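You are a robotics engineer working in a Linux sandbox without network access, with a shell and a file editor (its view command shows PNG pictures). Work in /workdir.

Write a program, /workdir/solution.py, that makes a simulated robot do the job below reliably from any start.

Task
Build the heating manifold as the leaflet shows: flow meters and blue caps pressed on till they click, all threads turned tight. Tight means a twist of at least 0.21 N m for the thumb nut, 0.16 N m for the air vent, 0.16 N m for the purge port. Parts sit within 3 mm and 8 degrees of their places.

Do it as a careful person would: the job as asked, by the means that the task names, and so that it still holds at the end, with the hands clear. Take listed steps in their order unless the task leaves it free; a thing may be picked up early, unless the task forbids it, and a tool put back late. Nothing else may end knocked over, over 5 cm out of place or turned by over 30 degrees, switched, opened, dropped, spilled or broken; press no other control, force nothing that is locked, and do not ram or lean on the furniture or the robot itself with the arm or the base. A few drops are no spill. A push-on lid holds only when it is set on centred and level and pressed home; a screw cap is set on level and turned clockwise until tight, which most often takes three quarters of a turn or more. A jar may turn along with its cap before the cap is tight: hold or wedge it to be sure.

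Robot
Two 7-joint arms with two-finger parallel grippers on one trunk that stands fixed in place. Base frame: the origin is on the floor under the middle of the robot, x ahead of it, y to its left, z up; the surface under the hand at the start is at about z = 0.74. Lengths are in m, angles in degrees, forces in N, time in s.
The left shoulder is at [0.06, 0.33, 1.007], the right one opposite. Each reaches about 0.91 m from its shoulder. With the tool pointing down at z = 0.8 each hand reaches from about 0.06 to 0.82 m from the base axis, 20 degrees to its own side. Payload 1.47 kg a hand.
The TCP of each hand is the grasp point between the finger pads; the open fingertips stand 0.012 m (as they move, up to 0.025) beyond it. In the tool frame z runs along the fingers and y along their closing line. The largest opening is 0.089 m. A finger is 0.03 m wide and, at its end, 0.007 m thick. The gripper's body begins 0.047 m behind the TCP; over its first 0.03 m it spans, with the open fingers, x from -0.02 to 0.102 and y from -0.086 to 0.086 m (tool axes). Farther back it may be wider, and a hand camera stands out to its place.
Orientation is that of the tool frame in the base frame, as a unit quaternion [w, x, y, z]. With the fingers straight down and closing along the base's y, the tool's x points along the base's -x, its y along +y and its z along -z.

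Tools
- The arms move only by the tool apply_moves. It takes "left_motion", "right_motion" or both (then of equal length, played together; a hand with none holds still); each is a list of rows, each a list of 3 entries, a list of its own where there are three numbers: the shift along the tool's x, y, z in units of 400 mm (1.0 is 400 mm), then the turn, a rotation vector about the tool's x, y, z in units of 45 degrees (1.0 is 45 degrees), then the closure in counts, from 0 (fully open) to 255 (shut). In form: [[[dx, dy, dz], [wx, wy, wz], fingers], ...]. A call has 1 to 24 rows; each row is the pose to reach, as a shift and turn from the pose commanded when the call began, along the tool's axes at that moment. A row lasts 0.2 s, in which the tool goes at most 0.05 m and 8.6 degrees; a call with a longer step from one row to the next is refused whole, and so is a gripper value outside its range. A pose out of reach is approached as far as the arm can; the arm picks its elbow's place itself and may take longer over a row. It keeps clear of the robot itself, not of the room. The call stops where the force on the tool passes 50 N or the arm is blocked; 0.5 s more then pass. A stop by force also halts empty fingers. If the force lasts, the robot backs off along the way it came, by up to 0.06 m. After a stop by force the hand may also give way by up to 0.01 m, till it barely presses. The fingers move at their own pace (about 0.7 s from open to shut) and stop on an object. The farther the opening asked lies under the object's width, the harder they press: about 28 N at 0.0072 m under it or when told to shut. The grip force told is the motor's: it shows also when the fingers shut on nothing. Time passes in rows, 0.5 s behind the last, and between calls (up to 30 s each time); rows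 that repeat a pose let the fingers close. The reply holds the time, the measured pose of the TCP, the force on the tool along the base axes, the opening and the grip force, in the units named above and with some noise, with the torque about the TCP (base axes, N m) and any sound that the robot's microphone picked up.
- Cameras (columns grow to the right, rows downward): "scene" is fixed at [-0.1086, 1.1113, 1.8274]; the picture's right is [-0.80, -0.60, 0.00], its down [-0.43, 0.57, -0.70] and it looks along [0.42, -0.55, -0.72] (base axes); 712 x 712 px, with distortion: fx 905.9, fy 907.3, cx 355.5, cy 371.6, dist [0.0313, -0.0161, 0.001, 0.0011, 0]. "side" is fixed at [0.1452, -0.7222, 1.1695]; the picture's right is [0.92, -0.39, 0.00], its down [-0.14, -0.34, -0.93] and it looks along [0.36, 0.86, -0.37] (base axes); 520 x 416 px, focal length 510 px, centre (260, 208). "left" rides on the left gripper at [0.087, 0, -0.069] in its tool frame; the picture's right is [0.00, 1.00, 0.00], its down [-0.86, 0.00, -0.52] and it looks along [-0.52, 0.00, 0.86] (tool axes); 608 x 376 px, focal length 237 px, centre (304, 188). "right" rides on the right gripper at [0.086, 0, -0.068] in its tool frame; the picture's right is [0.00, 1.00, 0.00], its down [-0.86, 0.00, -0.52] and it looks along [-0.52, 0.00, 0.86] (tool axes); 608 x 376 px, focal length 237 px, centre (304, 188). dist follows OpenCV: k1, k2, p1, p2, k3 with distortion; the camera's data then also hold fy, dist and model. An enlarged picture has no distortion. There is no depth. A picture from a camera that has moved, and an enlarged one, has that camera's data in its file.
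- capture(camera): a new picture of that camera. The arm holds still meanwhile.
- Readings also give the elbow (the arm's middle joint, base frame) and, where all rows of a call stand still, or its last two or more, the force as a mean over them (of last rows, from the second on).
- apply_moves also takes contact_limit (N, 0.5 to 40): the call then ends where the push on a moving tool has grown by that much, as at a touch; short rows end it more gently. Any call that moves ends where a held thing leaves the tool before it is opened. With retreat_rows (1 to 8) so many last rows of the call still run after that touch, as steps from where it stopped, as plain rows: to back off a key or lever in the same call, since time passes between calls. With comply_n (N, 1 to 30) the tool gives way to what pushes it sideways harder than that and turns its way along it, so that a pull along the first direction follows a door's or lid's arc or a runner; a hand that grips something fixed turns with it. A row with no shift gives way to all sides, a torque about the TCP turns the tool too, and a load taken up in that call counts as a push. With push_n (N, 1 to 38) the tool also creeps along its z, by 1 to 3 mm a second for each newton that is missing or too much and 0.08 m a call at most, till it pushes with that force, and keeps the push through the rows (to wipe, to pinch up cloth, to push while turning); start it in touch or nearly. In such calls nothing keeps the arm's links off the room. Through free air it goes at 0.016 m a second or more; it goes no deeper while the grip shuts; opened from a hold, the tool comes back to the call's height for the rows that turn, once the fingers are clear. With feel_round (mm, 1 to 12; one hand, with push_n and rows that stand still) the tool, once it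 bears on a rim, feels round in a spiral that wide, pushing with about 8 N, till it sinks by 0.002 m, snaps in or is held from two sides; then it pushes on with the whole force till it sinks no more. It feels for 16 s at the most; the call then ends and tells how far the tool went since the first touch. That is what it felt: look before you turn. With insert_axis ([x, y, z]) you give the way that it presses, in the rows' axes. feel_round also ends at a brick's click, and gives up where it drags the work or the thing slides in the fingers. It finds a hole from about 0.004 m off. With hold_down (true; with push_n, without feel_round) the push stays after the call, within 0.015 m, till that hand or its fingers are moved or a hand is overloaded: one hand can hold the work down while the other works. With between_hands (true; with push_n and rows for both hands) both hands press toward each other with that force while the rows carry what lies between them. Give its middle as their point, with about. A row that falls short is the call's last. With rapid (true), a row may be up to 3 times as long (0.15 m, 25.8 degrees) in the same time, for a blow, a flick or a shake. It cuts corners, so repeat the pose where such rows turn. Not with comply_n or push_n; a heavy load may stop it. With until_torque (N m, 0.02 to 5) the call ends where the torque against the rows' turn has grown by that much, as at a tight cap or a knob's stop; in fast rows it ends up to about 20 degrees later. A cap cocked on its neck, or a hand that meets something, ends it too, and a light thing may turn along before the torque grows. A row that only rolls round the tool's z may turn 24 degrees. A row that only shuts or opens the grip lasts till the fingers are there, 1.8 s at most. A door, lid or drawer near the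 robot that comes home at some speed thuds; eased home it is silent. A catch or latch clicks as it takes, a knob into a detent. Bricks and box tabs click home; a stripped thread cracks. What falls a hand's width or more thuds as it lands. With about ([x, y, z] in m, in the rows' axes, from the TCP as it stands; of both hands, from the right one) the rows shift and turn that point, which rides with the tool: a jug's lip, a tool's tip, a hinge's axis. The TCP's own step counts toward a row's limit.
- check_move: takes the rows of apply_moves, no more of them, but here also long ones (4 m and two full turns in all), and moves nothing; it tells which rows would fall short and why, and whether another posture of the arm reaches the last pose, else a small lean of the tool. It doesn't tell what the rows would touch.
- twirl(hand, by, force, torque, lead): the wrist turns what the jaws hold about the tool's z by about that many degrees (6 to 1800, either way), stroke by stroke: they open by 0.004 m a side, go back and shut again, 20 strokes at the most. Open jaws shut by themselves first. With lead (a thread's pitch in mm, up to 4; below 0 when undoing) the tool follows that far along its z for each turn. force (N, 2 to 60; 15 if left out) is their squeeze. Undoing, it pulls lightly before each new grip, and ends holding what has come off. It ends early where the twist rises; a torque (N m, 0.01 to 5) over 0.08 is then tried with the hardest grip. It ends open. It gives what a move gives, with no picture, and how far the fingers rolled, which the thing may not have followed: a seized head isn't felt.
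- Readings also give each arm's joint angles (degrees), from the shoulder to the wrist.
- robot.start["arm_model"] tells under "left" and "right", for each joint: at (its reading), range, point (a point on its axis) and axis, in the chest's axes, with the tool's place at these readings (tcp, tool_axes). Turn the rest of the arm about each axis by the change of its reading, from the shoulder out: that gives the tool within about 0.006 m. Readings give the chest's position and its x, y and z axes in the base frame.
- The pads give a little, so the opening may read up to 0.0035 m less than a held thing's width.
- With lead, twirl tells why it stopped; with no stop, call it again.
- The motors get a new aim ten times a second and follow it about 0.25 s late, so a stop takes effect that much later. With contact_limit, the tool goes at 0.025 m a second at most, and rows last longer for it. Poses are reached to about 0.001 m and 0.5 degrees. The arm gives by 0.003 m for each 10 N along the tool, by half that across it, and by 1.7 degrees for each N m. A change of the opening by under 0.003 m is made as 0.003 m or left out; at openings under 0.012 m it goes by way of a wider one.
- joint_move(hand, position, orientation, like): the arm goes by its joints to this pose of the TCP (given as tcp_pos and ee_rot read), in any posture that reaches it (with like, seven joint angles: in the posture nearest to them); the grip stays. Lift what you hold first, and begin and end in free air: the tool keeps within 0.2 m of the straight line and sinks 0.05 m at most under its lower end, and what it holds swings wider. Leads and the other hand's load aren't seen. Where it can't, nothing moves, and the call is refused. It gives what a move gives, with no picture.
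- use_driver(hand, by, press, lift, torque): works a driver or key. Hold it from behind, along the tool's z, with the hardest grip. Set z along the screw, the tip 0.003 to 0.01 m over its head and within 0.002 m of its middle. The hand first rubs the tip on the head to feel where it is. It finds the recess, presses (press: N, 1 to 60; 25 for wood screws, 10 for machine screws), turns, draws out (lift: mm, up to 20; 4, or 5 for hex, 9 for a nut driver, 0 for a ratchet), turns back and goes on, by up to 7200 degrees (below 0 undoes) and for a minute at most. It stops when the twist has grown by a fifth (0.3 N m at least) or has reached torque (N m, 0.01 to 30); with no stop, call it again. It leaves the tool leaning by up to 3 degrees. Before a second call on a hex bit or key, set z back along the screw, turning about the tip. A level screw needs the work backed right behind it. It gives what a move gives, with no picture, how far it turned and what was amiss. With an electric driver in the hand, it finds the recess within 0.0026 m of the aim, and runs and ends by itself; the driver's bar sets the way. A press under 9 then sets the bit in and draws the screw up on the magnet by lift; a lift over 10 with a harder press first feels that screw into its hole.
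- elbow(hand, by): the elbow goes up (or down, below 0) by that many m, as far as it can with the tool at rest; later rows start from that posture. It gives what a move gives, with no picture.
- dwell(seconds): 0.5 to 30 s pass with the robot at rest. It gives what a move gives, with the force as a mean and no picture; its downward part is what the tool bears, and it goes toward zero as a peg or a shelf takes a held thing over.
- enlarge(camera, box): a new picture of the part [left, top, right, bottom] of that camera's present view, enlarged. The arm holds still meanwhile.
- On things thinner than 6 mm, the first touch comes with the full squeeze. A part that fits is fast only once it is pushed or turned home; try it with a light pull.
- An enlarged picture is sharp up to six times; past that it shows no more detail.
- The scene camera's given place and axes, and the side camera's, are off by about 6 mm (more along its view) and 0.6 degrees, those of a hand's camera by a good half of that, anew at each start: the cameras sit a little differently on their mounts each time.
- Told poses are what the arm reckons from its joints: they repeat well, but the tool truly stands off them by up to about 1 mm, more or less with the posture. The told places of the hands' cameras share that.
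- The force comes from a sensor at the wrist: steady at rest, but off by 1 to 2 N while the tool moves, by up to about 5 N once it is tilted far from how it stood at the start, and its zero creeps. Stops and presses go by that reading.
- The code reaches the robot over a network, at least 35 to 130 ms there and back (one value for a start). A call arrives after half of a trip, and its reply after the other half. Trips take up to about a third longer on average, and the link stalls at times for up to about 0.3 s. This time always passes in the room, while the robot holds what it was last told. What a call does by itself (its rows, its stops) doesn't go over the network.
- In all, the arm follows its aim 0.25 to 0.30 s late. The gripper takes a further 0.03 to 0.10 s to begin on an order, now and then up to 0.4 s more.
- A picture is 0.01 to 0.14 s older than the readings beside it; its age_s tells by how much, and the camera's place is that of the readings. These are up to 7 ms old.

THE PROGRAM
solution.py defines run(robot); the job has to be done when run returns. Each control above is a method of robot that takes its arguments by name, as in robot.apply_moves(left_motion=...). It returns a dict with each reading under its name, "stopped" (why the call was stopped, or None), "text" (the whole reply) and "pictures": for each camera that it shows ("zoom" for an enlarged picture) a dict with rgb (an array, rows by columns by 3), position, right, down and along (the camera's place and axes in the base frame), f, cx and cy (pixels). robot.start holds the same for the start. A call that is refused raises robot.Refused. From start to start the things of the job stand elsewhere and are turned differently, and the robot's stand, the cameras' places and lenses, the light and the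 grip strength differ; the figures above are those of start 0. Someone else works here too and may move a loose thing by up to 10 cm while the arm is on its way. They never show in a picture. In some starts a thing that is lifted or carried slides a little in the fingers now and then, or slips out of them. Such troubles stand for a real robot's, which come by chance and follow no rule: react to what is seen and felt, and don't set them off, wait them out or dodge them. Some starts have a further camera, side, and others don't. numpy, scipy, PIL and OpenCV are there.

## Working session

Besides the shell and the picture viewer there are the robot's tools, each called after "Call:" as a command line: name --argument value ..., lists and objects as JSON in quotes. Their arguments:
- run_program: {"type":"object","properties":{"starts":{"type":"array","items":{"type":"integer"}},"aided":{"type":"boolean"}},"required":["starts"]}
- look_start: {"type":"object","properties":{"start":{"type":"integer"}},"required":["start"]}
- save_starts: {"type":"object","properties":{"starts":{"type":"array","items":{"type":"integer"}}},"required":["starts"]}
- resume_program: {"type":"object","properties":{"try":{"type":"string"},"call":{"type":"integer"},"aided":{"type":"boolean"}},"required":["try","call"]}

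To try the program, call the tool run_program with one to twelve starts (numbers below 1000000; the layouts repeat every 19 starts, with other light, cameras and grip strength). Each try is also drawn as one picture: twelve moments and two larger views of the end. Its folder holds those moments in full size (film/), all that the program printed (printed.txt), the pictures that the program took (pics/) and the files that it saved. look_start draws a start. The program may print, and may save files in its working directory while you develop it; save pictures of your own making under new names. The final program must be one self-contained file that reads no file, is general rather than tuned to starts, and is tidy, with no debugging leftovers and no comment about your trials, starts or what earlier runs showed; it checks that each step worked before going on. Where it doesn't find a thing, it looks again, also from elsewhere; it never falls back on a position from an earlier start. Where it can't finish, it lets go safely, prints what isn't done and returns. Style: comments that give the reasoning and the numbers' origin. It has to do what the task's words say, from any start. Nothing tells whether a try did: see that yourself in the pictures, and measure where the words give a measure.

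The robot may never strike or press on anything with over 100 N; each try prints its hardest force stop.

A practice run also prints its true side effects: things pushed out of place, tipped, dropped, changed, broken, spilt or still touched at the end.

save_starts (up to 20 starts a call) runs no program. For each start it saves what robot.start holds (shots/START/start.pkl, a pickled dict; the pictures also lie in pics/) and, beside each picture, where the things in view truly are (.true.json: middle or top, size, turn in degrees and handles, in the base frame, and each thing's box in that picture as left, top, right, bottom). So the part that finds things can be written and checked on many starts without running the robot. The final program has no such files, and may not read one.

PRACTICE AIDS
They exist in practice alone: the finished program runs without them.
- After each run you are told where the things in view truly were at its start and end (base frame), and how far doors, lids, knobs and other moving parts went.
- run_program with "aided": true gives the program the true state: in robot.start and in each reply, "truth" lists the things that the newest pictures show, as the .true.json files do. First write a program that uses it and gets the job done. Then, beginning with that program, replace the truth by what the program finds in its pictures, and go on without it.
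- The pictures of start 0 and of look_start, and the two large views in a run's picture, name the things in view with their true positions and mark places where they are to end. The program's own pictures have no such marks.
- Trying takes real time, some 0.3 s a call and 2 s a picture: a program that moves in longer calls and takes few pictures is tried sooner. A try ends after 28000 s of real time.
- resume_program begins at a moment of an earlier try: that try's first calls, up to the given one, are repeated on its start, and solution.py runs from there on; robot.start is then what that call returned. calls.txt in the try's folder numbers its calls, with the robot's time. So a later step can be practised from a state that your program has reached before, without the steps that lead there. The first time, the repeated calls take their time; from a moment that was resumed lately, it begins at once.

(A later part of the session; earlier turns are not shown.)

```bash
cd /workdir && cat src/c_fit.py
```

```text
# ------------------------------------------------------------------ pictures

# How each material shows, measured against the table's colour in the same picture: the mean and
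# spread of log(red / green), log(blue / green) and log brightness.  Metal has shade and glare.
COLOURS = (
    ('table', (-0.005, 0.005, 0.0), (0.014, 0.022, 0.11)),
    ('table', (0.005, -0.005, -0.3), (0.016, 0.028, 0.17)),
    ('wood', (0.095, -0.05, 0.0), (0.028, 0.04, 0.13)),
    ('wood', (0.16, -0.16, -0.5), (0.035, 0.05, 0.3)),
    ('brass', (0.2, -0.62, -0.6), (0.055, 0.18, 0.25)),
    ('brass', (0.07, -0.39, -0.12), (0.06, 0.15, 0.2)),
    ('brass', (-0.1, 0.02, 0.27), (0.035, 0.15, 0.11)),
    ('steel', (-0.115, 0.25, 0.28), (0.027, 0.04, 0.12)),
    ('steel', (-0.08, 0.18, -0.2), (0.035, 0.055, 0.3)),
    ('sheet', (-0.105, 0.245, -0.52), (0.018, 0.028, 0.16)),
    ('red', (0.75, 0.05, -1.0), (0.25, 0.1, 0.35)),
    ('blue', (-0.39, 0.72, -0.72), (0.14, 0.13, 0.33)),
    ('black', (-0.06, 0.17, -1.15), (0.045, 0.08, 0.35)),
    ('hole', (0.13, -0.25, -0.9), (0.11, 0.28, 0.43)),
    ('paper', (-0.085, 0.18, 0.09), (0.035, 0.04, 0.26)))
CLIPPED = 240


def tint(colours):
    logs = np.log(np.asarray(colours, np.float32) + 10)     # the 10 calms the grain of dark pixels
    return np.stack([logs[..., 0] - logs[..., 1], logs[..., 2] - logs[..., 1], logs[..., 1]], -1)


def table_tint(views):
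    """The table's colour in a camera's pictures: the commonest one in front of the robot."""
    spots = plan([(250, -300), (650, 700)], 8)
    colours = np.vstack([look_down(view, [view.image], spots, 0)[0].reshape(-1, 3) for view in views])
    colours = colours[colours.min(1) > 0]
    tints = near = tint(colours)
    for width in (0.2, 0.1, 0.06):
        chosen = norm((tints - np.median(near, 0)) * (1, 1, 0.2), axis=1) < width
        near = tints[chosen]
    unclipped = colours[chosen, 0] <= max(CLIPPED, np.percentile(colours[chosen, 0], 5))
    return np.r_[np.median(near[unclipped, 0]), np.median(near[:, 1:], 0)]


class View:
    """A picture from a hand's camera, with how the hand stood."""

    def __init__(self, picture, hand):
        self.image = cv2.GaussianBlur(np.asarray(picture['rgb'], np.float32), (0, 0), 0.9)
        self.size = np.array(self.image.shape[1::-1])
        self.focal = picture['f']
        self.centre = np.array([picture['cx'], picture['cy']]) - 0.5    # told from the pixel's corner
        self.hand, self.tool, self.opening = hand, hand.pose, hand.opening

    @property
    def camera(self):
        return self.tool @ self.hand.mount

    @property
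    def fingers(self):
        return fingers(self.tool, self.opening)

    def project(self, points):
        """Pixels and depths of points."""
        local = carry(inv(self.camera), points)
        depth = np.maximum(local[..., 2], 1.0)
        return local[..., :2] / depth[..., None] * self.focal + self.centre, depth

    def inside(self, pixels, margin=0):
        return ((pixels >= margin) & (pixels <= self.size - 1 - margin)).all(-1)

    def cover(self, things, margin=0):
        """For each material, the pixels that solids of it cover, hidden or not."""
        masks = np.zeros((len(MATERIALS), *self.image.shape[:2]), np.uint8)
        for thing in things:
            for solid in thing.kind.solids:
                pixels, depth = self.project(carry(thing.pose, solid.corners))
                if depth.min() > 5:
                    hull = cv2.convexHull(pixels.astype(np.int32))
                    cv2.fillConvexPoly(masks[solid.material], hull, 1)
                    cv2.polylines(masks[solid.material], [hull], True, 1, int(2 * margin * self.focal / depth.mean()) + 1)
        return masks

    @cached_property
    def likeness(self):
        """For each material, whether each pixel could show it (0 to 1): within 20 to 1 of the likeliest."""
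        tints, clipped = tint(self.image) - np.float32(self.hand.table_tint), self.image > CLIPPED
        some = tints[::4, ::4]
        table = (norm(some[..., :2], axis=2) < 0.04) | (clipped[::4, ::4, 0] & (abs(some[..., 1]) < 0.03))
        if table.mean() > 0.05:
            tints[..., 2] -= np.median(some[table, 2])      # each picture is exposed anew
        # Where a channel is clipped, a tint may truly be higher or lower than it shows.
        higher, lower = clipped[..., [0, 2, 1]], clipped[..., [1, 1, 1]] & (True, True, False)
        logs = np.full((len(MATERIALS), *tints.shape[:2]), -99, np.float32)
        for material, mean, spread in COLOURS:
            gaps = (tints - np.float32(mean)) / np.float32(spread)
            squares = (gaps ** 2 * ~np.where(gaps < 0, higher, lower)).sum(2)
            index = MATERIALS.index(material)
            logs[index] = np.maximum(logs[index], -6.5 * np.log1p(squares / 10) - np.log(spread).sum())
        likeness = 1 / (1 + np.exp(np.minimum(logs.max(0) - logs - 3, 30)))
        hole, paper = MATERIALS.index('hole'), MATERIALS.index('paper')
        likeness[hole] = np.maximum(likeness[hole], 0.5)                        # it may show what is under it
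        likeness[paper] = np.maximum(likeness[paper], 0.5 * (1 - likeness[0]))  # it is printed in all colours
        return likeness

    def cast(self, pixels, things):
        camera = self.camera
        rays = np.c_[(pixels - self.centre) / self.focal, np.ones(len(pixels))] @ camera[:3, :3].T
        return cast(camera[:3, 3], rays, things)

    def outline(self, things, others):
        """Points along the things' visible edges between materials, their normals in the picture,
        and which of them border on the table."""
        points, normals, owners = [], [], []
        for thing in things:
            for solid in thing.kind.solids:
                if MATERIALS[solid.material] == 'unsure':
                    continue
                corners = carry(thing.pose, solid.corners)
                pixels, depth = self.project(corners)
                if depth.min() < 20 or (pixels.max(0) < 0).any() or (pixels.min(0) > self.size).any():
                    continue
                hull = cv2.convexHull(pixels.astype(np.float32), returnPoints=False)[:, 0]
                after = np.roll(hull, -1)
                sides = pixels[after] - pixels[hull]
                lengths = norm(sides, axis=1) + 1e-9
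                ends = np.cumsum(lengths)
                marks = np.arange(1, ends[-1], np.clip(ends[-1] / 40, 2, 6))
                side = np.searchsorted(ends, marks)
                left = ((ends[side] - marks) / lengths[side])[:, None]
                points.append(corners[hull[side]] * left + corners[after[side]] * (1 - left))
                normals.append((sides[:, ::-1] * [1, -1] / lengths[:, None])[side])
                owners += [solid] * len(marks)
        if not owners:
            return [], [], []
        points, normals, owners = np.vstack(points), np.vstack(normals), np.array(owners)
        pixels, depth = self.project(points)
        keep = self.inside(pixels, 4)
        points, normals, owners, pixels, depth = (a[keep] for a in (points, normals, owners, pixels, depth))
        _, struck, within = self.cast(pixels - 0.7 * normals, things + others)
        behind, _, without = self.cast(pixels + 1.5 * normals, things + others)
        keep = (struck == owners) & (behind > depth - 0.7) & (within != without) & (without != MATERIALS.index('unsure'))
        return points[keep], normals[keep], without[keep] == 0

    def edges(self, pixels, normals, bordering, width):
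        """Offsets along each normal, and how much of an edge lies at each (0 to 1).

        A change of colour counts more than one of brightness, which shadows also make.
        Where the table should begin, a line without its colour behind it is likely print.
        """
        offsets = np.arange(-width - 2, width + 2.01, 0.5)
        spots = (pixels[:, None] + offsets[:, None] * normals[:, None]).astype(np.float32)
        colours = cv2.remap(self.image, spots, None, cv2.INTER_CUBIC, borderMode=cv2.BORDER_REPLICATE)
        change, hue = colours[:, 2:] - colours[:, :-2], colours[:, 1:-1] + 10
        brighter = (change * hue).sum(2) / norm(hue, axis=2)
        step = np.sqrt(brighter ** 2 + 6 * np.maximum((change ** 2).sum(2) - brighter ** 2, 0))
        before, here, after = step[:, :-2], step[:, 1:-1], step[:, 2:]
        peak = (here >= before) & (here > after)
        between = 0.25 * (before - after) / np.where(peak, before - 2 * here + after, np.inf)
        strength = peak * here ** 2 / (here ** 2 + 10 ** 2)
        if self.hand.table_tint is not None and bordering.any():
            table = cv2.remap(self.likeness[0], spots[bordering], None, cv2.INTER_LINEAR, borderMode=cv2.BORDER_REPLICATE)
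            strength[bordering] *= 0.2 + 0.8 * ndimage.maximum_filter1d(table, 9, origin=-4)[:, 2:-2]
        return offsets[2:-2] + between, strength


def align(sights, frame, freedom, scales, worth):
    """The rigid motion that lays outlines best on the pictures' edges.

    sights(motion) lists, for each picture, (view, the moved things, things that may hide them).
    The motion is about frame's origin; freedom is how far it likely goes along and about
    frame's axes.  Each outline point is drawn to the edges within a scale (mm) of it, from
    coarse to fine.  The points of one picture err alike, so together they count as only
    worth points.  Also returns the share of the outline that found an edge.
    """
    stiffness = 1 / (np.array(freedom, float) ** 2 + 1e-8)
    total, support = np.zeros(6), 0.0
    motion = np.eye(4)
    for scale in scales:
        found = []
        for view, things, others in sights(motion):
            points, normals, bordering = view.outline(things, others)
            if len(points) < 5:
                continue
            pixels, depth = view.project(points)
            density = view.focal / depth
            blur = np.maximum(scale * density, 0.7)
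            offsets, strength = view.edges(pixels, normals, bordering, np.ceil(min(2.5 * blur.max(), 80)))
            slope = -((pixels - view.centre) * normals).sum(1) / view.focal
            push = (np.c_[normals, slope] * density[:, None]) @ view.camera[:3, :3].T @ frame[:3, :3]
            arm = carry(inv(frame), points) - total[:3]
            found.append((np.c_[push, np.radians(np.cross(arm, push))], offsets, strength, blur,
                          np.maximum(0.3 * density, 0.7) * np.sqrt(max(len(points) / worth, 1))))
        if not found:
            return motion, 0.0
        step = np.zeros(6)
        for _ in range(12):
            matrix, pull, trusts = np.diag(stiffness), -stiffness * total, []
            for rates, offsets, strength, blur, noise in found:
                weights = strength * np.exp(-0.5 * ((offsets - (rates @ step)[:, None]) / blur[:, None]) ** 2)
                sums = weights.sum(1)
                trusts.append(sums / (sums + 0.15))
                weighted = rates * (trusts[-1] / noise ** 2)[:, None]
                matrix = matrix + weighted.T @ rates
                pull = pull + weighted.T @ ((weights * offsets).sum(1) / (sums + 1e-9))
            step = np.linalg.solve(matrix, pull)
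        total, support = total + step, np.concatenate(trusts).mean()
        motion = frame @ shift(*total[:3]) @ turn(*total[3:]) @ inv(frame)
    return motion, support


def fit(things, views, others, freedom, scales, frame=None):
    """Moves the things, as one body, to where the views show them; returns the support."""
    def sights(motion):
        moved = [Thing(thing.kind, motion @ thing.pose) for thing in things]
        return [(view, moved, list(others) + view.fingers) for view in views]

    motion, support = align(sights, shift(*things[0].middle) if frame is None else frame, freedom, scales, 15)
    for thing in things:
        thing.pose = motion @ thing.pose
    return support


def calibrate(hand, views):
    """Corrects the camera's place on the hand so that the fingers stand where they show.

    It is told to within a few mm and some tenths of a degree (task text).
    """
    for view in views:
        view.tool = np.eye(4)

    def sights(motion):
        return [(view, [Thing(FINGER, motion @ finger.pose) for finger in view.fingers], []) for view in views]

    motion, support = align(sights, hand.mount, (3, 3, 4, 0.3, 0.3, 0.3), (4, 3, 2, 1, 0.5, 0.3), np.inf)
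    # Seen from four sides, a part shows that the fingers alone give a camera that is 0.75 mm
    # too near the tool's axis and is pitched 0.1 degrees short.
    hand.mount = shift(0.75, 0, 25) @ turn(y=0.1) @ shift(z=-25) @ inv(motion) @ hand.mount
    return support
```

```bash
cd /workdir && cat src/c_search.py
```

```text
# ------------------------------------------------------------ finding things

def look_down(view, images, spots, height):
    """The values of the view's images at these spots of a level plane; zero outside the picture."""
    pixels, _ = view.project(np.concatenate([spots, np.full((*spots.shape[:2], 1), height)], 2))
    return [cv2.remap(image, np.clip(pixels, -9, 9999).astype(np.float32), None, cv2.INTER_LINEAR) for image in images]


def plan(area, cell):
    """The spots of a grid over an area, which is given by its lowest and highest x and y."""
    return np.stack(np.meshgrid(*(np.arange(*ends, cell) for ends in np.transpose(area)), indexing='ij'), -1)


def find_table(views):
    """The area of the table top, from the rows and columns in which its colour shows.

    The floor has that colour too, so the near end is put where the robot's own stand ends.
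    """
    spots = plan([(400, -900), (1100, 1200)], 5)
    bare = sum(look_down(view, [(view.likeness[0] - 0.5) * ~view.cover(view.fingers, 2).any(0)], spots, 0)[0]
               for view in views) > 0.1
    columns = np.flatnonzero(bare[:80].mean(0) > 0.75)
    rows = np.flatnonzero(bare[:, columns].mean(1) > 0.5)
    return np.array([(180, spots[0, columns[0], 1]), spots[rows[-1], columns[-1]]], float) + [(0, 10), (-35, -10)]


def unexplained(view, known):
    """For each pixel, how far the known things leave it open (0 to 1)."""
    masks = view.cover(known, 1.5)
    explained = (masks * view.likeness).max(0)
    printed = masks[[MATERIALS.index('paper'), MATERIALS.index('unsure')]].any(0)
    return cv2.erode(1 - explained, np.ones((2, 2))) * ~(printed | view.cover(view.fingers, 1).any(0))


def template(kind, rest, cell):
    """80 points of a resting thing's upper surface and 30 of the table round it, with their materials."""
    thing = Thing(kind, rest)
    points, materials = thing.surface(cell)
    # Rare materials count for more, since they tell which way round a thing is.
    weights = np.bincount(materials)[materials] ** -0.5 * (materials != MATERIALS.index('unsure'))
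    chosen = np.searchsorted(np.cumsum(weights), (np.arange(80) + 0.5) / 80 * weights.sum())
    rim = (thing.corners[:, None, :2] + 2 * cell * np.array([(1, 0), (0, 1), (-1, 0), (0, -1)])).reshape(-1, 2)
    rim = rim[ConvexHull(rim).vertices]
    rim = np.vstack([rim, rim[0]])
    along = np.r_[0, np.cumsum(norm(np.diff(rim, axis=0), axis=1))]
    marks = np.arange(30) / 30 * along[-1]
    rim = np.c_[np.interp(marks, along, rim[:, 0]), np.interp(marks, along, rim[:, 1]), np.zeros(30)]
    return np.vstack([points[chosen], rim]), np.r_[materials[chosen], np.zeros(30, int)]


def suspects(kind, rests, views, openness, area, least=0.2):
    """The poses at which the kind's templates match the colours that the views show, the best first."""
    cell = float(np.clip(kind.radius / 25, 2.5, 6))
    spots, found = plan(area + [(0, 0), (100 * (kind is LEAFLET), 0)], cell), []     # it hides the table's end

    @cache
    def layer(material, height):
        votes, weights = sum(np.array(look_down(view, [(view.likeness[material] - 0.5) * weight, weight], spots, height))
                             for view, weight in zip(views, openness))
        return 2 * votes / (weights + 0.2)

    for rest in rests:
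        points, materials = template(kind, rest, cell)
        keys, layers = np.unique(np.c_[materials, np.round(points[:, 2] / 2 / cell)].astype(int), axis=0, return_inverse=True)
        maps = np.array([layer(material, level * 2 * cell) for material, level in keys], np.float32)
        rows, columns = np.nonzero(ndimage.maximum_filter(maps[1:].max(0), 5) > 0.3)
        border = int(abs(points).max() * 1.5 / cell) + 2
        maps = np.pad(maps, ((0, 0), (border, border), (border, border)))
        strides = np.array(maps.strides) // maps.itemsize
        starts = (rows + border) * strides[1] + columns + border
        yaws = (np.arange(-45, 46, 3) if kind is LEAFLET else np.arange(0, 360, 6) if kind.long
                else np.arange(0, 360, 15) if abs(rest[2, 2]) < 0.99 else [0])
        scores = np.zeros((len(yaws), len(rows)), np.float32)
        for row, yaw in zip(scores, yaws):
            for offset in np.c_[layers, np.round(carry(turn(z=yaw), points)[:, :2] / cell)].astype(int) @ strides:
                row += maps.ravel()[starts + offset]
        best = scores.max(0) / len(points)
        for _ in range(kind.count + (2 if kind.long else 8)):
            if not (best > least).any():
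                break
            peak = best.argmax()
            at = spots[rows[peak], columns[peak]]
            found.append((best[peak], shift(*at) @ turn(z=yaws[scores[:, peak].argmax()]) @ rest))
            best[norm(spots[rows, columns] - at, axis=1) < np.clip(kind.radius, 20, 60)] = -1
    return [Thing(kind, at) for _, at in sorted(found, key=lambda pair: -pair[0])]


def resting(kind, rests, views, openness, area, others):
    """Suspects that rest in these ways, on the table or flat on a long thing."""
    return [perch(guess, others) for guess in suspects(kind, rests, views, openness, area)]


def leaning(kind, views, openness, area, others):
    """Suspects that are caught on or against other things, up to the ports' height: two for each slant."""
    if kind not in HOLDS:
        return []
    if kind.long:
        pitches = np.degrees(np.arcsin(np.array([0, 14, -14, 30, -30, 50, -50]) / (kind.high - kind.low)[1]))
        ways = product(kind.rolls, pitches, (0, 5, 16, 33, 48))
    else:
        ways = product(np.linspace(0, 180, 9), [0], (0, 6, 13, 20, 30, 40, 48, 55, 62))
    ground, guesses, slants = Ground(others), [], Counter()
    for guess in suspects(kind, [kind.tipped(*way) for way in ways], views, openness, area, 0.05):
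        slant = tuple(guess.pose[2, :3].round(2))
        if slants[slant] < 2 and ground.over(guess.surface(5, -UP)[0], 4) < 5:
            guess.perched = True
            guesses.append(guess)
            slants[slant] += 1
    return guesses[:16]


def neighbours(thing, others, gap=150):
    return [other for other in others if other is not thing
            and norm(other.middle - thing.middle) < other.kind.radius + thing.kind.radius + gap]


def agreement(thing, views, others):
    """How well the views' colours bear the thing out (0 to 1), and how much of it they show.

    It must have its own colours, other ones than the place would have without it, and end
    where it should: 2 to 6 mm outside its outline the surroundings show.
    """
    others = neighbours(thing, others)
    hits, counts, shown = np.zeros(3), np.zeros(3), 0
    for view in views:
        pixels, depth = view.project(thing.corners)
        if depth.min() < 10 or not view.inside(pixels).any():
            continue
        step = max(np.ptp(pixels, axis=0).max() / 50, 1)
        rim = np.ceil(max(6 * view.focal / depth.mean(), 5) / step)
        xs, ys = (np.arange(low, high, step) for low, high in zip(pixels.min(0) - rim * step, pixels.max(0) + rim * step))
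        pixels = grid(xs, ys).round()
        reach, _, material = view.cast(pixels, [thing])
        before, _, behind = view.cast(pixels, others + view.fingers)
        apart = ndimage.distance_transform_edt(np.isinf(reach).reshape(len(xs), -1)).ravel()
        on = np.isfinite(reach) & (material != MATERIALS.index('unsure'))
        front = on & (reach < before) & view.inside(pixels)
        around = (apart > rim / 3) & (apart <= rim) & (behind != MATERIALS.index('unsure')) & view.inside(pixels)
        shown += front.sum() / max(on.sum(), 1)
        for index, (part, expected) in enumerate(((front, material), (around, behind), (front, behind))):
            columns, rows = pixels[part].astype(int).T
            hits[index] += view.likeness[expected[part], rows, columns].sum()
            counts[index] += part.sum()
    own, surroundings, anyway = hits / np.maximum(counts, 1)
    return own * surroundings * min((1 - anyway) / 0.4, 1), shown


def settle(thing, views, others, play=6):
    """Fits a resting thing from at most about play mm off; returns the support.

    One that lies on another thing may also be higher or lower than thought, and slanted.
    """
    views = [view for view in views if view.inside(view.project(thing.corners)[0]).any()]
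    scales = [scale for scale in (8, 4, 2, 1, 0.5) if scale <= play * 0.7]
    loose = play * thing.perched
    return fit([thing], views, neighbours(thing, others), (play, play, loose / 2, loose * 1.5, loose * 1.5, play), scales)


def sureness(thing, views, others, play):
    """Fits a resting thing to the views, and returns how well they then bear it out (0 to 1).

    Real things mostly score 0.4 to 0.8, chance likenesses under 0.3.  One with evenly
    spaced holes looks much the same one hole further on, so those places are tried too.
    """
    def score(at):
        guess = copy(thing)
        guess.pose = at
        support = settle(guess, views, others, play)
        colour, shown = agreement(guess, views, others)
        return colour * support * min(shown / min(0.6, 40 / guess.kind.radius), 1), guess.pose

    others = [other for other in others if other is not thing]
    scores = [score(thing.pose)]
    for pitch in {SUPPLY: (-50, 50), RETURN: (-50, 50), BLOCK: (-60, 60)}.get(thing.kind, ()):
        scores.append(score(scores[0][1] @ shift(y=pitch)))
    best, thing.pose = max(scores, key=lambda pair: pair[0])
    return best * (0.9 if thing.perched else 1)     # with more freedom a wrong pose fits a little better, too


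def perch(thing, others):
    """Raises a small thing onto whatever long thing is under its middle."""
    supports = [other for other in others if other.kind.long and other.kind is not LEAFLET]
    drop = cast(thing.middle * (1, 1, 0) + UP * 200, -UP[None], supports)[0][0]
    if np.isfinite(drop) and thing.kind.radius < 100:
        thing.pose, thing.perched = shift(z=200 - drop) @ thing.pose, True
    return thing


def lacking(kind, things):
    return sum(thing.kind is kind for thing in things) < kind.count


def find(kinds, views, known, area, former=None):
    """Adds to known the things of these kinds that it lacks and the views show, the surest first.

    What is found explains its pixels away, so a further round may bring out more.
    With former, things are known to have been elsewhere and may have tumbled.  Those places
    are tried too, but count for less if a close look has failed to show the thing there.
    """
    kinds = [kind for kind in kinds if lacking(kind, known)]
    openness = [unexplained(view, known) for view in views] if kinds else []
    judged = []
    for kind in kinds:
        earlier = [thing for thing in former or () if thing.kind is kind and not thing.host]
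        guesses = resting(kind, kind.rests[:1] if former is None else kind.rests, views, openness, area, known)
        guesses += [] if former is None else leaning(kind, views, openness, area, known)
        for thing in [copy(old) for old in earlier] + guesses:
            if agreement(thing, views, known)[0] > 0.15:
                score = sureness(thing, views, known, 12 if kind.long else 6)
                for old in earlier:
                    if norm(old.middle - thing.middle) < 5:
                        score, thing.doubts = score - 0.12 * old.doubts, old.doubts
                judged.append((score, thing))
    found = []
    for score, thing in sorted(judged, key=lambda pair: -pair[0]):
        thing.dbg = score
        # Doubtful ones wait for a round in which nothing better is found.
        if (score > (0.35 if found else 0.25) and lacking(thing.kind, known)
                and not any(overlap(thing, other) for other in known)):
            known.append(thing)
            found.append(thing)
        elif not any(overlap(thing, other) for other in known): REJ.append(thing)
    return found + find(kinds, views, known, area, former) if found else []
REJ=[]


def identify(thing, views, others):
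    """The likeliest way that a thing rests near where it seems to be, from close views; and how sure that is.

    Beside or on other things it may also lean at any angle, which views from two sides can tell.
    """
    kind, area = thing.kind, thing.middle[:2] + np.array([[-45], [45]])
    openness = [unexplained(view, others) for view in views]
    guesses = resting(kind, kind.rests, views, openness, area, others) + leaning(kind, views, openness, area, others)
    for guess in [copy(guess) for guess in guesses if lies(guess.pose)]:        # end for end
        guess.pose = shift(*guess.middle) @ turn(*180 * np.cross(guess.axis, UP) / norm(guess.axis[:2])) @ shift(*-guess.middle) @ guess.pose
        guesses.append(guess)
    guesses.append(copy(thing))
    judged = [(sureness(guess, views, others, 6), guess) for guess in guesses if agreement(guess, views, others)[0] > 0.15]
    DBG[:] = sorted([(s, round(angle_between(g.axis, UP)), round(heading(g.axis)), g.perched) for s, g in judged], reverse=True)[:4]
    return max(judged, key=lambda pair: pair[0], default=(0, thing))
DBG=[]


def as_one(group):
    """A thing with its riders, as the only one of a kind of its own."""
    solids = [Solid(MATERIALS[solid.material], carry(inv(group[0].pose) @ thing.pose, solid.corners))
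              for thing in group for solid in thing.kind.solids]
    return Thing(Kind(group[0].kind.name, solids, long=True), group[0].pose)


def overlap(one, other):
    """Whether two things would take up the same room."""
    for thing, holder in ((one, other), (other, one)):
        middles = carry(inv(holder.pose) @ thing.pose, [solid.middle for solid in thing.kind.solids])
        if any((middles @ solid.planes[:, :3].T + solid.planes[:, 3]).max(1).min() < 2 for solid in holder.kind.solids):
            return True
    return False


def lies_on(upper, lower):
    return upper.perched and upper is not lower and np.isfinite(cast(upper.middle, -UP[None], [lower])[0][0])
```

```bash
cd /workdir && cat src/d_hand.py
```

```text
# --------------------------------------------------------------------- hands

FULL_OPENING = 88.9
SHOULDERS = {'left': (60, 330, 267), 'right': (60, -330, 267)}
PARKS = {'left': (280, 620, 300), 'right': (280, -420, 300)}        # where a hand waits while the other works


def skin(xs, ys, zs, spacing):
    """Points on a box's faces."""
    axes = [np.linspace(low, high, int(np.ceil((high - low) / spacing)) + 1) for low, high in (xs, ys, zs)]
    points = np.stack(np.meshgrid(*axes), -1).reshape(-1, 3)
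    return points[((points == points.min(0)) | (points == points.max(0))).any(1)]


FINGER_SKIN = np.vstack([solid.corners for solid in FINGER.solids[:3]] + [
    skin((-11, 11), (0, 7), (-4, 0), 4), skin((-15.4, 15.4), (0, 7), (-40, -4), 4), skin((-7.4, 7.4), (7, 14), (-37, -12), 4),
    skin((-18, 18), (0, 24), (-52, -37), 6), skin((-18, 18), (0, 38), (-60, -52), 8), skin((-18, 18), (0, 48), (-85, -60), 10)])
# The gripper's body (its first 30 mm from the task text), a box on its back, the camera with its
# bracket, and the wrist: 3 to 6 mm oversize.
PALM_SKIN = np.vstack([skin((-22, 22), (-58, 58), (-75, -44), 8), skin((-33, 33), (-58, 58), (-100, -75), 10),
                       skin((-44, 44), (-58, 58), (-160, -100), 15), skin((-63, -33), (-30, 30), (-124, -74), 10),
                       skin((80, 116), (-22, 22), (-104, -57), 9), skin((44, 100), (-12, 12), (-150, -85), 12),
                       skin((-55, 55), (-55, 55), (-320, -160), 28)])


@cache
def hand_skin(opening):
    """Points on the hand's surface, in the tool frame."""
    return np.vstack([carry(finger.pose, FINGER_SKIN) for finger in fingers(np.eye(4), opening)] + [PALM_SKIN])


class Hand:
    """One arm with its gripper and camera."""

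    def __init__(self, robot, side):
        self.robot, self.side, self.reply = robot, side, robot.start
        self.sign = 1 if side == 'left' else -1
        self.shoulder, self.park = np.array(SHOULDERS[side]), tool_pose(PARKS[side], 180)
        self.asked = self.opening           # the opening that the rows ask for
        self.load, self.in_hand = None, None        # the thing held, and its pose in the tool frame
        self.spoilt = []                    # poses at which something went wrong
        self.heard = ''
        self.table_tint = None
        told = robot.start['pictures'][side]
        self.size, self.focal = np.array(np.shape(told['rgb'])[1::-1]), told['f']
        axes = Rotation.from_matrix(np.transpose([told['right'], told['down'], told['along']]))
        self.mount = inv(self.pose) @ pose(np.array(told['position']) * 1000 - TABLE, axes.as_matrix())

    def read(self, name):
        return np.array(self.reply[f'{self.side}_{name}'])

    @property
    def pose(self):
        w, x, y, z = self.read('ee_rot')
        return pose(self.read('tcp_pos') * 1000 - TABLE, Rotation.from_quat([x, y, z, w]).as_matrix())

    @property
    def at(self):
        return self.pose[:3, 3]

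    @property
    def parked(self):
        return norm(self.at - self.park[:3, 3]) < 30

    @property
    def opening(self):
        return float(self.read('opening')) * 1000

    def call(self, control, **arguments):
        """Works a control; returns why it stopped early, if it did."""
        try:
            self.reply = getattr(self.robot, control)(**arguments)
        except self.robot.Refused as refusal:
            raise Trouble(f'the {self.side} arm refused a move: {refusal}') from None
        self.heard += str(self.reply.get('heard') or '')
        if self.load:
            self.load.pose = self.pose @ self.in_hand
            if self.opening < 3:
                name, self.load = self.load.kind.name, None
                raise Trouble(f'the {name} slipped out of the {self.side} hand')
        return self.reply.get('stopped')

    def zoom(self, centre, times):
        """A new picture of the part round a pixel, enlarged."""
        half = self.size / 2 / times
        centre = np.clip(centre, half, self.size - half)
        reply = self.robot.enlarge(camera=self.side, box=[int(edge) for edge in (*centre - half, *centre + half)])
        return View(reply['pictures']['zoom'], self)

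    def close_up(self, points, most=3):
        """A new picture that just takes in these points."""
        local = carry(inv(self.pose @ self.mount), points)
        pixels = np.clip(local[:, :2] / np.maximum(local[:, 2:], 1) * self.focal + self.size / 2, 0, self.size)
        times = np.clip((self.size / (np.ptp(pixels, axis=0) + 40)).min(), 1.05, most)
        return self.zoom((pixels.min(0) + pixels.max(0)) / 2, times)

    def posture(self, tools):
        """How the arm stands at these poses with its elbow up: the shoulder's distance from the
        wrist (649 at most) and the angles of the last three joints.

        From the arm's model: upper arm 298, forearm 351 at 12.7 degrees to its own roll axis,
        then 76 across to the last axis and 247 along it to the TCP.
        """
        def unit(vectors):
            return vectors / (norm(vectors, axis=-1, keepdims=True) + 1e-9)

        along = tools[..., :3, 2]
        flange = tools[..., :3, 3] - 247 * along - self.shoulder
        across = unit(flange * (1, 1, 0))
        for _ in range(4):
            wrist = flange - 76 * across
            stretch, outward = norm(wrist, axis=-1, keepdims=True), unit(wrist * (1, 1, 0))
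            slope = (np.arcsin(wrist[..., 2:] / stretch) - np.radians(12.7)
                     - np.arccos(np.clip((351 ** 2 + stretch ** 2 - 298 ** 2) / (702 * stretch), -1, 1)))
            forearm = outward * np.cos(slope) + UP * np.sin(slope)
            across = unit(forearm - along * np.vecdot(forearm, along)[..., None])
        roll = np.arccos(np.clip(np.vecdot(unit(np.cross(forearm, along)), np.cross(UP, outward)), -1, 1))
        bend = np.arccos(np.clip(np.vecdot(forearm, along), -1, 1))
        wind = np.arctan2(np.vecdot(across, tools[..., :3, 1]), np.vecdot(across, tools[..., :3, 0]))
        return stretch[..., 0], *np.degrees([roll, bend, wind])

    def strain(self, tools):
        """How awkward these poses are: about 1 is noticeable, infinite is out of reach."""
        stretch, roll, bend, wind = self.posture(tools)
        lean = np.degrees(np.arccos(np.clip(-tools[..., 2, 2], -1, 1)))
        cost = sum(np.maximum(excess, 0) ** 2 for excess in (
            (stretch - 590) / 30, (190 - stretch) / 40, (roll - 60) / 30, (22 - bend) / 8, abs(wind) / 110, lean / 50))
        for spoilt in self.spoilt:      # within 30 mm and 26 degrees
            gap = inv(spoilt) @ tools
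            cost = cost + 4 * ((norm(gap[..., :3, 3], axis=-1) < 30) & (np.linalg.trace(gap[..., :3, :3]) > 2.8))
        sides = tools[..., 1, 3], tools[..., 1, 3] - 247 * tools[..., 1, 2]      # of the TCP and the wrist
        apart = np.min([self.sign * (y - PARKS['right' if self.sign > 0 else 'left'][1]) for y in sides], 0)
        return np.where((stretch < 644) & (abs(wind) < 155) & (lean < 62) & (apart > 250), cost, np.inf)

    def path(self, start, goal, bow=0):
        """Poses from start to goal in steps that a row may take (32 of 50 mm, 8.2 of 8.6 degrees).

        The hand turns the way round on which its last joint does not run out.
        In its middle the way is bent away from the shoulder by bow.
        """
        (lean0, yaw0), (lean1, yaw1) = lean_and_yaw(start), lean_and_yaw(goal)
        way, by = goal[:3, 3] - start[:3, 3], wrap(yaw1 - yaw0)
        about = wrap(heading(goal[:3, 3] - self.shoulder) - heading(start[:3, 3] - self.shoulder))
        if abs(by) > 10 or abs(about) > 10:
            wound = self.posture(start)[3]
            joint = self.sign * self.read('joint angles')[6]
            by += 360 * round((self.posture(goal)[3] - joint - wrap(wound - joint) + about - by) / 360)
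        outward = (start[:3, 3] + way / 2 - self.shoulder) * (1, 1, 0)
        count = int(max((norm(way) + np.pi * abs(bow)) / 32, (abs(by) + norm(lean1 - lean0)) / 8.2)) + 1
        return [shift(*(start[:3, 3] + way * part + outward / norm(outward) * bow * np.sin(np.pi * part)))
                @ turn(*(lean0 + (lean1 - lean0) * part)) @ tool_pose((0, 0, 0), yaw0 + by * part)
                for part in np.arange(1, count + 1) / count]

    def rows(self, start, poses):
        closure = 255 * (1 - self.asked / FULL_OPENING)
        steps = [inv(start) @ goal for goal in poses]
        return {f'{self.side}_motion': [[(step[:3, 3] / 400).tolist(), (rotation_vector(step) / 45).tolist(),
                                         float(np.clip(closure, 0, 255))] for step in steps]}

    def follow(self, poses, **options):
        """Runs through the poses and settles; returns why it stopped early, if it did.

        Rows count from the commanded pose, but are worked out from the measured one,
        so that each call also takes out the error that the last one left.
        """
        start, poses = self.pose, list(poses) + [poses[-1]]
        while poses:
            now, poses = poses[:20], poses[20:]
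            stopped = self.call('apply_moves', **self.rows(start, now), **options)
            if stopped:
                return stopped
            start = now[-1]
        return None

    def move(self, goal, **options):
        return self.follow(self.path(self.pose, goal), **options)

    def grip(self, opening):
        self.asked = float(np.clip(opening, 0, FULL_OPENING))
        self.follow([self.pose])

    def force(self):
        """The force on the tool at rest."""
        if f'{self.side}_mean force' not in self.reply:
            self.call('dwell', seconds=0.5)
        return self.read('mean force')

    def nudge(self, step, rolls=(), about=(0, 0, 0)):
        """Moves the commanded pose by a small step, rolls to and fro about an upright axis, and rests."""
        poses = [shift(*step + about) @ turn(z=roll) @ shift(*-np.array(about)) @ self.pose for roll in (*rolls, 0, 0, 0)]
        return self.call('apply_moves', **self.rows(self.pose, poses))

    def raise_elbow(self):
        """Brings the elbow back over the line from shoulder to hand; it drifts off as the arm works."""
        outward = np.cross(UP, self.at - self.shoulder)
        if abs((self.read('elbow') * 1000 - TABLE - self.shoulder) @ outward) > 110 * norm(outward):
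            self.call('elbow', hand=self.side, by=0.2)
```

```bash
cd /workdir && cat src/e_plan.py
```

```text
# ------------------------------------------------------------------ planning

class Ground:
    """The heights of everything on the table, in cells of 2 mm, widened by several margins."""

    MARGINS = ((14, 0), (8, 0.4), (4, 1.5), (2, 5), (0, 20))    # each with the cost of having no more room than that
    CORNER, SHAPE = np.array([-200, -1000]), (750, 1150)

    def __init__(self, things):
        heights = np.zeros(self.SHAPE, np.float32)
        for thing in things + [Thing(MOUNT, shift(x, y)) for x, y, _ in SHOULDERS.values()]:
            points = thing.surface(1.9)[0]
            np.maximum.at(heights, self.cells(points), points[:, 2])
        self.heights = {margin: cv2.dilate(heights, cv2.getStructuringElement(cv2.MORPH_ELLIPSE, (margin + 1,) * 2))
                        for margin, _ in self.MARGINS}

    def cells(self, points):
        return tuple(((points[:, :2] - self.CORNER) / 2).astype(int).clip(0, np.subtract(self.SHAPE, 1)).T)

    def over(self, points, margin=14):
        """How far the points could sink before one is beside or on something."""
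        return (points[:, 2] - self.heights[margin][self.cells(points)]).min()

    def room(self, point):
        """How far it is from a point to the nearest thing."""
        return 2 * norm(np.argwhere(self.heights[0] > 0) - np.ravel(self.cells(point[None])), axis=1).min()

    def squeeze(self, tool, opening, least=2):
        """The cost of coming straight down to a pose; infinite if the hand has less than the least room."""
        points = carry(tool, hand_skin(round(opening)))
        if self.over(points, least) < 0.5:
            return np.inf
        return next(cost for margin, cost in self.MARGINS if self.over(points, margin) >= 0.5)


class Hold(NamedTuple):
    """Where a kind is held, and how it may be let go."""
    tips: float             # upright: the fingertips' height in the thing's frame
    station: float          # lying, or long: the place along it
    topple: float = 1       # let go leaning by this much, it still falls upright: its shape tells


# Bars are held at their balance point, between two outlets.  Parts that lie are held so far
# from the foot that the fingers stay clear of what they are then stood on.
HOLDS = {SUPPLY: Hold(3, 5), RETURN: Hold(3, 5), STRAP: Hold(1.5, 0), NUT: Hold(4.5, 9, 62), RING: Hold(1.5, 6, 50),
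         CAP: Hold(8, 24, 20), INSERT: Hold(13.5, 22), METER: Hold(21.5, 41), VENT: Hold(30, 40), PURGE: Hold(34, 38)}
STEMS = {METER: 12, INSERT: 12, VENT: 10, PURGE: 10}        # their lengths


def lowest_tip(tool, opening):
    return carry(tool, hand_skin(round(opening))[:2 * len(FINGER_SKIN)])[:, 2].min()


def pinch(thing, point, orientation, lowest, width=None):
    """The tool pose with the pads' lowest part over a point and the fingers down to this height,
    and how wide the thing is between them there."""
    def place(width):
        tool = orientation @ shift(11 * np.sin(2 * np.arcsin(orientation[2, 0])), 0, 5 - fingertip(width))
        return shift(point[0], point[1], lowest - lowest_tip(tool, width)) @ tool

    if not width:
        width, seen_from = 0, inv(place(25))
        for solid in thing.kind.solids:
            core = carry(thing.pose, np.outer(np.linspace(*np.sort(solid.corners[:, 2])[[0, -1]], 12), UP))
            x, _, z = carry(seen_from, core).T
            if ((abs(x) < 16) & (abs(z - fingertip(25) + 20) < 21) & (core[:, 2] > lowest - 0.5)).any():
                width = max(width, 2 * norm(solid.corners[:, :2], axis=1).max())
    return place(width), width


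def grasps(thing):
    """The ways to hold a thing as it rests: for each style, the width, a cost and tool poses.

    The poses of one style hold the thing alike, but for a turn about its axis.
    """
    kind, hold, foot, styles = thing.kind, HOLDS[thing.kind], thing.corners[:, 2].min(), {}
    if kind.long:
        faces, alongs = (((0, 20), (90, 10), (-90, 10)), (0, -30, 30)) if kind is STRAP else (((0, 32.4),), (0,))
        for (roll, width), tilt, yaw, along in product(faces, (0, 15, 30, 45, -15, -30, -45), (90, 270), alongs):
            tool, _ = pinch(thing, (0, hold.station + along), tool_pose((0, 0, 0), yaw, tilt), hold.tips - kind.low[2], width)
            styles[tilt, yaw, along, roll] = width, 5 * bool(along), [thing.pose @ inv(kind.tipped(roll)) @ tool]
    elif not lies(thing.pose):
        upright = thing.axis[2] > 0
        point = carry(thing.pose, (0, 0, hold.tips if upright else hold.station + 8))
        centred = Thing(kind, shift(*-point[:2]) @ thing.pose)
        for tilt in (0, 15, 25, 35, 45, -15, -30, -45) + (() if upright else (58, -58)):
            tool, width = pinch(centred, (0, 0), tool_pose((0, 0, 0), 0, tilt), max(point[2], foot + 1.2))
            styles[tilt, upright] = width, 0, shift(*point[:2]) @ SPINS @ tool
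    else:
        for tilt, flip, along in product((0, 20, 35, 45, 55, -20, -35, -45, -55), (0, 180), (0, 8, -22)):
            if 6 <= hold.station + along <= kind.high[2] - 5:
                point = carry(thing.pose, (0, 0, hold.station + along))
                orientation = tool_pose((0, 0, 0), heading(thing.axis) + flip, tilt)
                tool, width = pinch(thing, point, orientation, max(foot + 1.2, point[2] - 12))
                styles[tilt, flip, along] = width, max(abs(tilt) - 45, 0) / 10 + 2 * (tilt < 0) + 2 * bool(along), [tool]
    return {style: grasp for style, grasp in styles.items() if grasp[0] >= 10}


def snatches(thing):
    """Rough holds from above, for a tight place: at any yaw, off the middle, or leaning toward a finger.

    Yields the width, a cost and the tool pose.  The pads must reach below the widest part.
    """
    points = np.vstack([thing.corners, thing.surface(2)[0]])
    foot, top = points[:, 2].min(), points[:, 2].max()
    highest = thing.middle[2] - 2.5 if lies(thing.pose) else top - 5
    for yaw, offset, roll in product(range(0, 360, 15), (0, -5, 5, -10, 10), (0, -10, 10, -20, 20)):
        level = tool_pose(thing.middle, yaw) @ shift(offset)
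        local = carry(inv(level), points)
        ys = local[abs(local[:, 0]) < 16, 1]
        width, rise = np.ptp(ys), np.ptp(ys) * abs(np.sin(np.radians(roll))) / 2
        for height, cost in ((foot + 1.5 + 1.5 * rise, 0), (highest - rise, 1)):
            if width < 80 and foot + 1 < height - rise and height + rise <= highest + 0.1:
                tips = shift(z=height - thing.middle[2]) @ level @ shift(y=ys.min() + width / 2) @ turn(x=roll)
                yield width, cost + abs(offset) / 4 + abs(roll) / 8 + width / 20, tips @ shift(z=-fingertip(width))


SPINS = np.array([turn(z=angle) for angle in range(0, 360, 15)])


def spins(kind):
    """The turns about its axis that leave a thing as good as it was."""
    return SPINS[:1] if kind in (SUPPLY, RETURN) else SPINS[::12] if kind.long else SPINS


class Reach(NamedTuple):
    cost: float
    tool: np.ndarray
    opening: float


class Move(NamedTuple):
    """One hand takes a thing and puts it at a stop: a pose, on a host or (None) on the table."""
    cost: float
    hand: Hand
    take: Reach
    give: Reach
    width: float
    host: Thing
    stop: np.ndarray
    rough: bool = False     # the thing may turn in the fingers


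class Planner:
    """Finds the cheapest few moves that bring one thing somewhere.

    On the way a part can be stood in a wooden block, which gets a lying one upright, or be put
    down on the table, which turns it, brings it nearer or hands it to the other arm.
    """

    def __init__(self, thing, hands, things, spots):
        self.thing, self.kind, self.hands, self.spots = thing, thing.kind, hands, spots
        # A move is worth about a pose at the very end of the reach, and more once some have been made.
        self.each_move = 4 + 3 * thing.moves
        others = [other for other in things if other is not thing]
        self.ground, self.holes = Ground(others), []
        self.known_takes, self.known_releases, self.known_gives, self.known_routes = {}, {}, {}, {}
        for block, y in product([other for other in others if other.kind is BLOCK and self.kind in STEMS], BLOCK_HOLES):
            seat = block.pose @ shift(0, y, BLOCK_TOP - STEMS[self.kind])
            if self.ground.over(seat[None, :3, 3] + UP * 20) > 0 and norm(seat[:2, 3] - thing.middle[:2]) > 10:
                self.holes.append((block, seat))

    def reach(self, hand, tools, width, costs=0, tight=False):
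        """The best of these poses for a hand that opens a little wider than width, or None."""
        tools, best = np.reshape(tools, (-1, 4, 4)), Reach(np.inf, None, 0)
        strains = hand.strain(tools) + costs
        for index in np.argsort(strains):
            for spare, cost in ((14, 0), (7, 1), (4, 4))[:2 + tight]:
                if strains[index] + cost < best.cost:
                    cost += strains[index] + self.ground.squeeze(tools[index], width + spare, 0 if tight else 2)
                    best = min(best, Reach(cost, tools[index], width + spare), key=lambda reach: reach.cost)
        return best if np.isfinite(best.cost) else None

    def takes(self, at):
        if at.tobytes() not in self.known_takes:
            self.known_takes[at.tobytes()] = [
                (hand, style, width, cost, take) for style, (width, cost, tools) in grasps(Thing(self.kind, at)).items()
                for hand in self.hands if (take := self.reach(hand, tools, width))]
        return self.known_takes[at.tobytes()]

    def releases(self, style, grip, width, slope):
        """The ways to let go over the origin so that the thing comes to rest with its axis at this slope.

        The hand tilts by 60 degrees at most, and its fingers need room over the table, so
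        the last bit of a turn and a fall of up to 12 mm may be left to the thing's weight.
        """
        if (style, slope) not in self.known_releases:
            found = self.known_releases[style, slope] = []
            for tilt in {style[0], *range(-60, 61, 15)}:
                tool = tool_pose((0, 0, 0), 0, tilt)
                held = Thing(self.kind, tool @ inv(grip))
                lean, foot = abs(angle_between(held.axis, UP) - slope), held.corners[:, 2].min()
                fall = max(1.1 + foot - lowest_tip(tool, width), 0)
                if lean < (25 if 45 < slope < 135 else HOLDS[self.kind].topple) and fall < (12 if self.kind is not INSERT or slope else 1):
                    found.append((lean / 10 + fall / 3, shift(*-held.middle[:2], fall - foot) @ tool))
        return self.known_releases[style, slope]

    def give(self, hand, style, grip, width, host, stop):
        """The best pose at which a hand with this hold leaves the thing at a stop, or None."""
        key = hand, style, stop.tobytes()
        if key not in self.known_gives:
            tools, costs = stop @ spins(self.kind) @ grip, 0
            if not host and self.kind.long and lies(grip):      # held on its edge: from 40 degrees it falls flat
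                tools = [stop @ spin @ self.kind.tipped(roll) @ grip for spin in spins(self.kind) for roll in (40, -40)]
                tools = [shift(z=max(1.1 - lowest_tip(tool, width + 7), 0)) @ tool for tool in tools]
            elif not host and not self.kind.long:
                tools, costs, over = [], [], shift(*carry(stop, self.kind.middle)[:2])
                for cost, tool in self.releases(style, grip, width, round(angle_between(stop[:3, 2], UP))):
                    turns = [turn(z=heading(stop[:3, 2]) - heading((tool @ inv(grip))[:3, 2]))] if lies(stop) else SPINS
                    tools += list(over @ turns @ tool)
                    costs += [cost] * len(turns)
            self.known_gives[key] = self.reach(hand, tools, width, np.array(costs)) if len(tools) else None
        return self.known_gives[key]

    def move(self, at, host, stop, straight=False):
        """The cheapest move from a pose to a stop, or None; straight is with the fingers along its axis."""
        moves = []
        for hand, style, width, cost, take in self.takes(at):
            grip = inv(at) @ take.tool
            if (not straight or grip[2, 2] < -0.98) and (give := self.give(hand, style, grip, width, host, stop)):
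                moves.append(Move(cost + take.cost + give.cost + self.each_move, hand, take, give, width, host, stop))
        return min(moves, key=lambda move: move.cost, default=None)

    def stops(self, rest):
        """Free places on the table for the thing to rest in this way."""
        yaws = range(0, 360, 45) if lies(rest) or self.kind.long else [0]
        points = Thing(self.kind, rest).surface(4)[0] * (1.3, 1.3, 0)
        places = [shift(*spot) @ turn(z=yaw) for spot in self.spots for yaw in yaws]
        free = [place for place in places if self.ground.over(carry(place, points)) >= 0]
        return [(None, place @ rest) for place in free[:120]]

    @cached_property
    def upright_stops(self):
        return self.holes + ([] if lies(self.kind.rests[0]) else self.stops(self.kind.rests[0]))

    @cached_property
    def lying_stops(self):
        """Not for long things, which gain nothing by it, or for nuts and rings, which would roll away."""
        rests = [rest for rest in self.kind.rests if lies(rest) and not self.kind.long and self.kind not in (NUT, RING)]
        return self.stops(rests[0]) if rests else []

    def route(self, at, host, seat, count):
        """The cheapest way to a seat in exactly count moves: its cost and its first move."""
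        if (at.tobytes(), count) not in self.known_routes:
            options = [(np.inf, None)]
            if count == 1:
                options += [(move.cost, move) for move in [self.move(at, host, seat, straight=True)] if move]
            for stop in self.upright_stops if count == 2 else self.lying_stops if count == 3 else []:
                if move := self.move(at, *stop):
                    detour = (norm(stop[1][:2, 3] - at[:2, 3]) + norm(stop[1][:2, 3] - seat[:2, 3])) / 500
                    wobbly = 2 * (self.kind is INSERT and not stop[0])      # it stands on a thin stem
                    options.append((move.cost + detour + wobbly + self.route(stop[1], host, seat, count - 1)[0], move))
            self.known_routes[at.tobytes(), count] = min(options, key=lambda option: option[0])
        return self.known_routes[at.tobytes(), count]

    def toward(self, host, seat):
        """The cost and the first move of the best way to a seat; the move is None if there is no way."""
        best = np.inf, None
        for count in (1, 2, 3):
            if best[0] > count * (self.each_move + 2):
                best = min(best, self.route(self.thing.pose, host, seat, count), key=lambda option: option[0])
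        return best

    def aside(self):
        """A move that just gets the thing away from where it is to where there is room, or None."""
        as_it_is = min(self.kind.rests[:1 if self.kind.long else None], key=lambda rest: abs(rest[2, 2] - self.thing.axis[2]))
        stops = [stop for _, stop in self.stops(as_it_is) if norm(stop[:2, 3] - self.thing.middle[:2]) > 80]
        moves = [move for stop in stops if (move := self.move(self.thing.pose, None, stop))] or self.snatch(stops)
        return min(moves, key=lambda move: move.cost - min(self.ground.room(move.stop[:3, 3]), 100) / 20, default=None)

    def snatch(self, stops):
        """Rough moves with each hand's best hold.  The thing is let go with the fingers straight down."""
        moves, holds = [], [] if self.kind.long else list(snatches(self.thing))
        for hand in self.hands:
            takes = [(take, width) for width, cost, tool in holds if (take := self.reach(hand, tool, width, cost, tight=True))]
            for take, width in sorted(takes, key=lambda pair: pair[0].cost)[:1]:
                tool = tool_pose((0, 0, 0), 0)
                held = Thing(self.kind, tool @ inv(take.tool) @ self.thing.pose)
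                tool = shift(*-held.middle[:2], max(-held.corners[:, 2].min(), fingertip(width) + 1.1)) @ tool
                moves += [Move(take.cost + give.cost, hand, take, give, width, None, stop, rough=True) for stop in stops
                          if (give := self.reach(hand, shift(*carry(stop, self.kind.middle)[:2]) @ SPINS @ tool, width))]
        return moves
```

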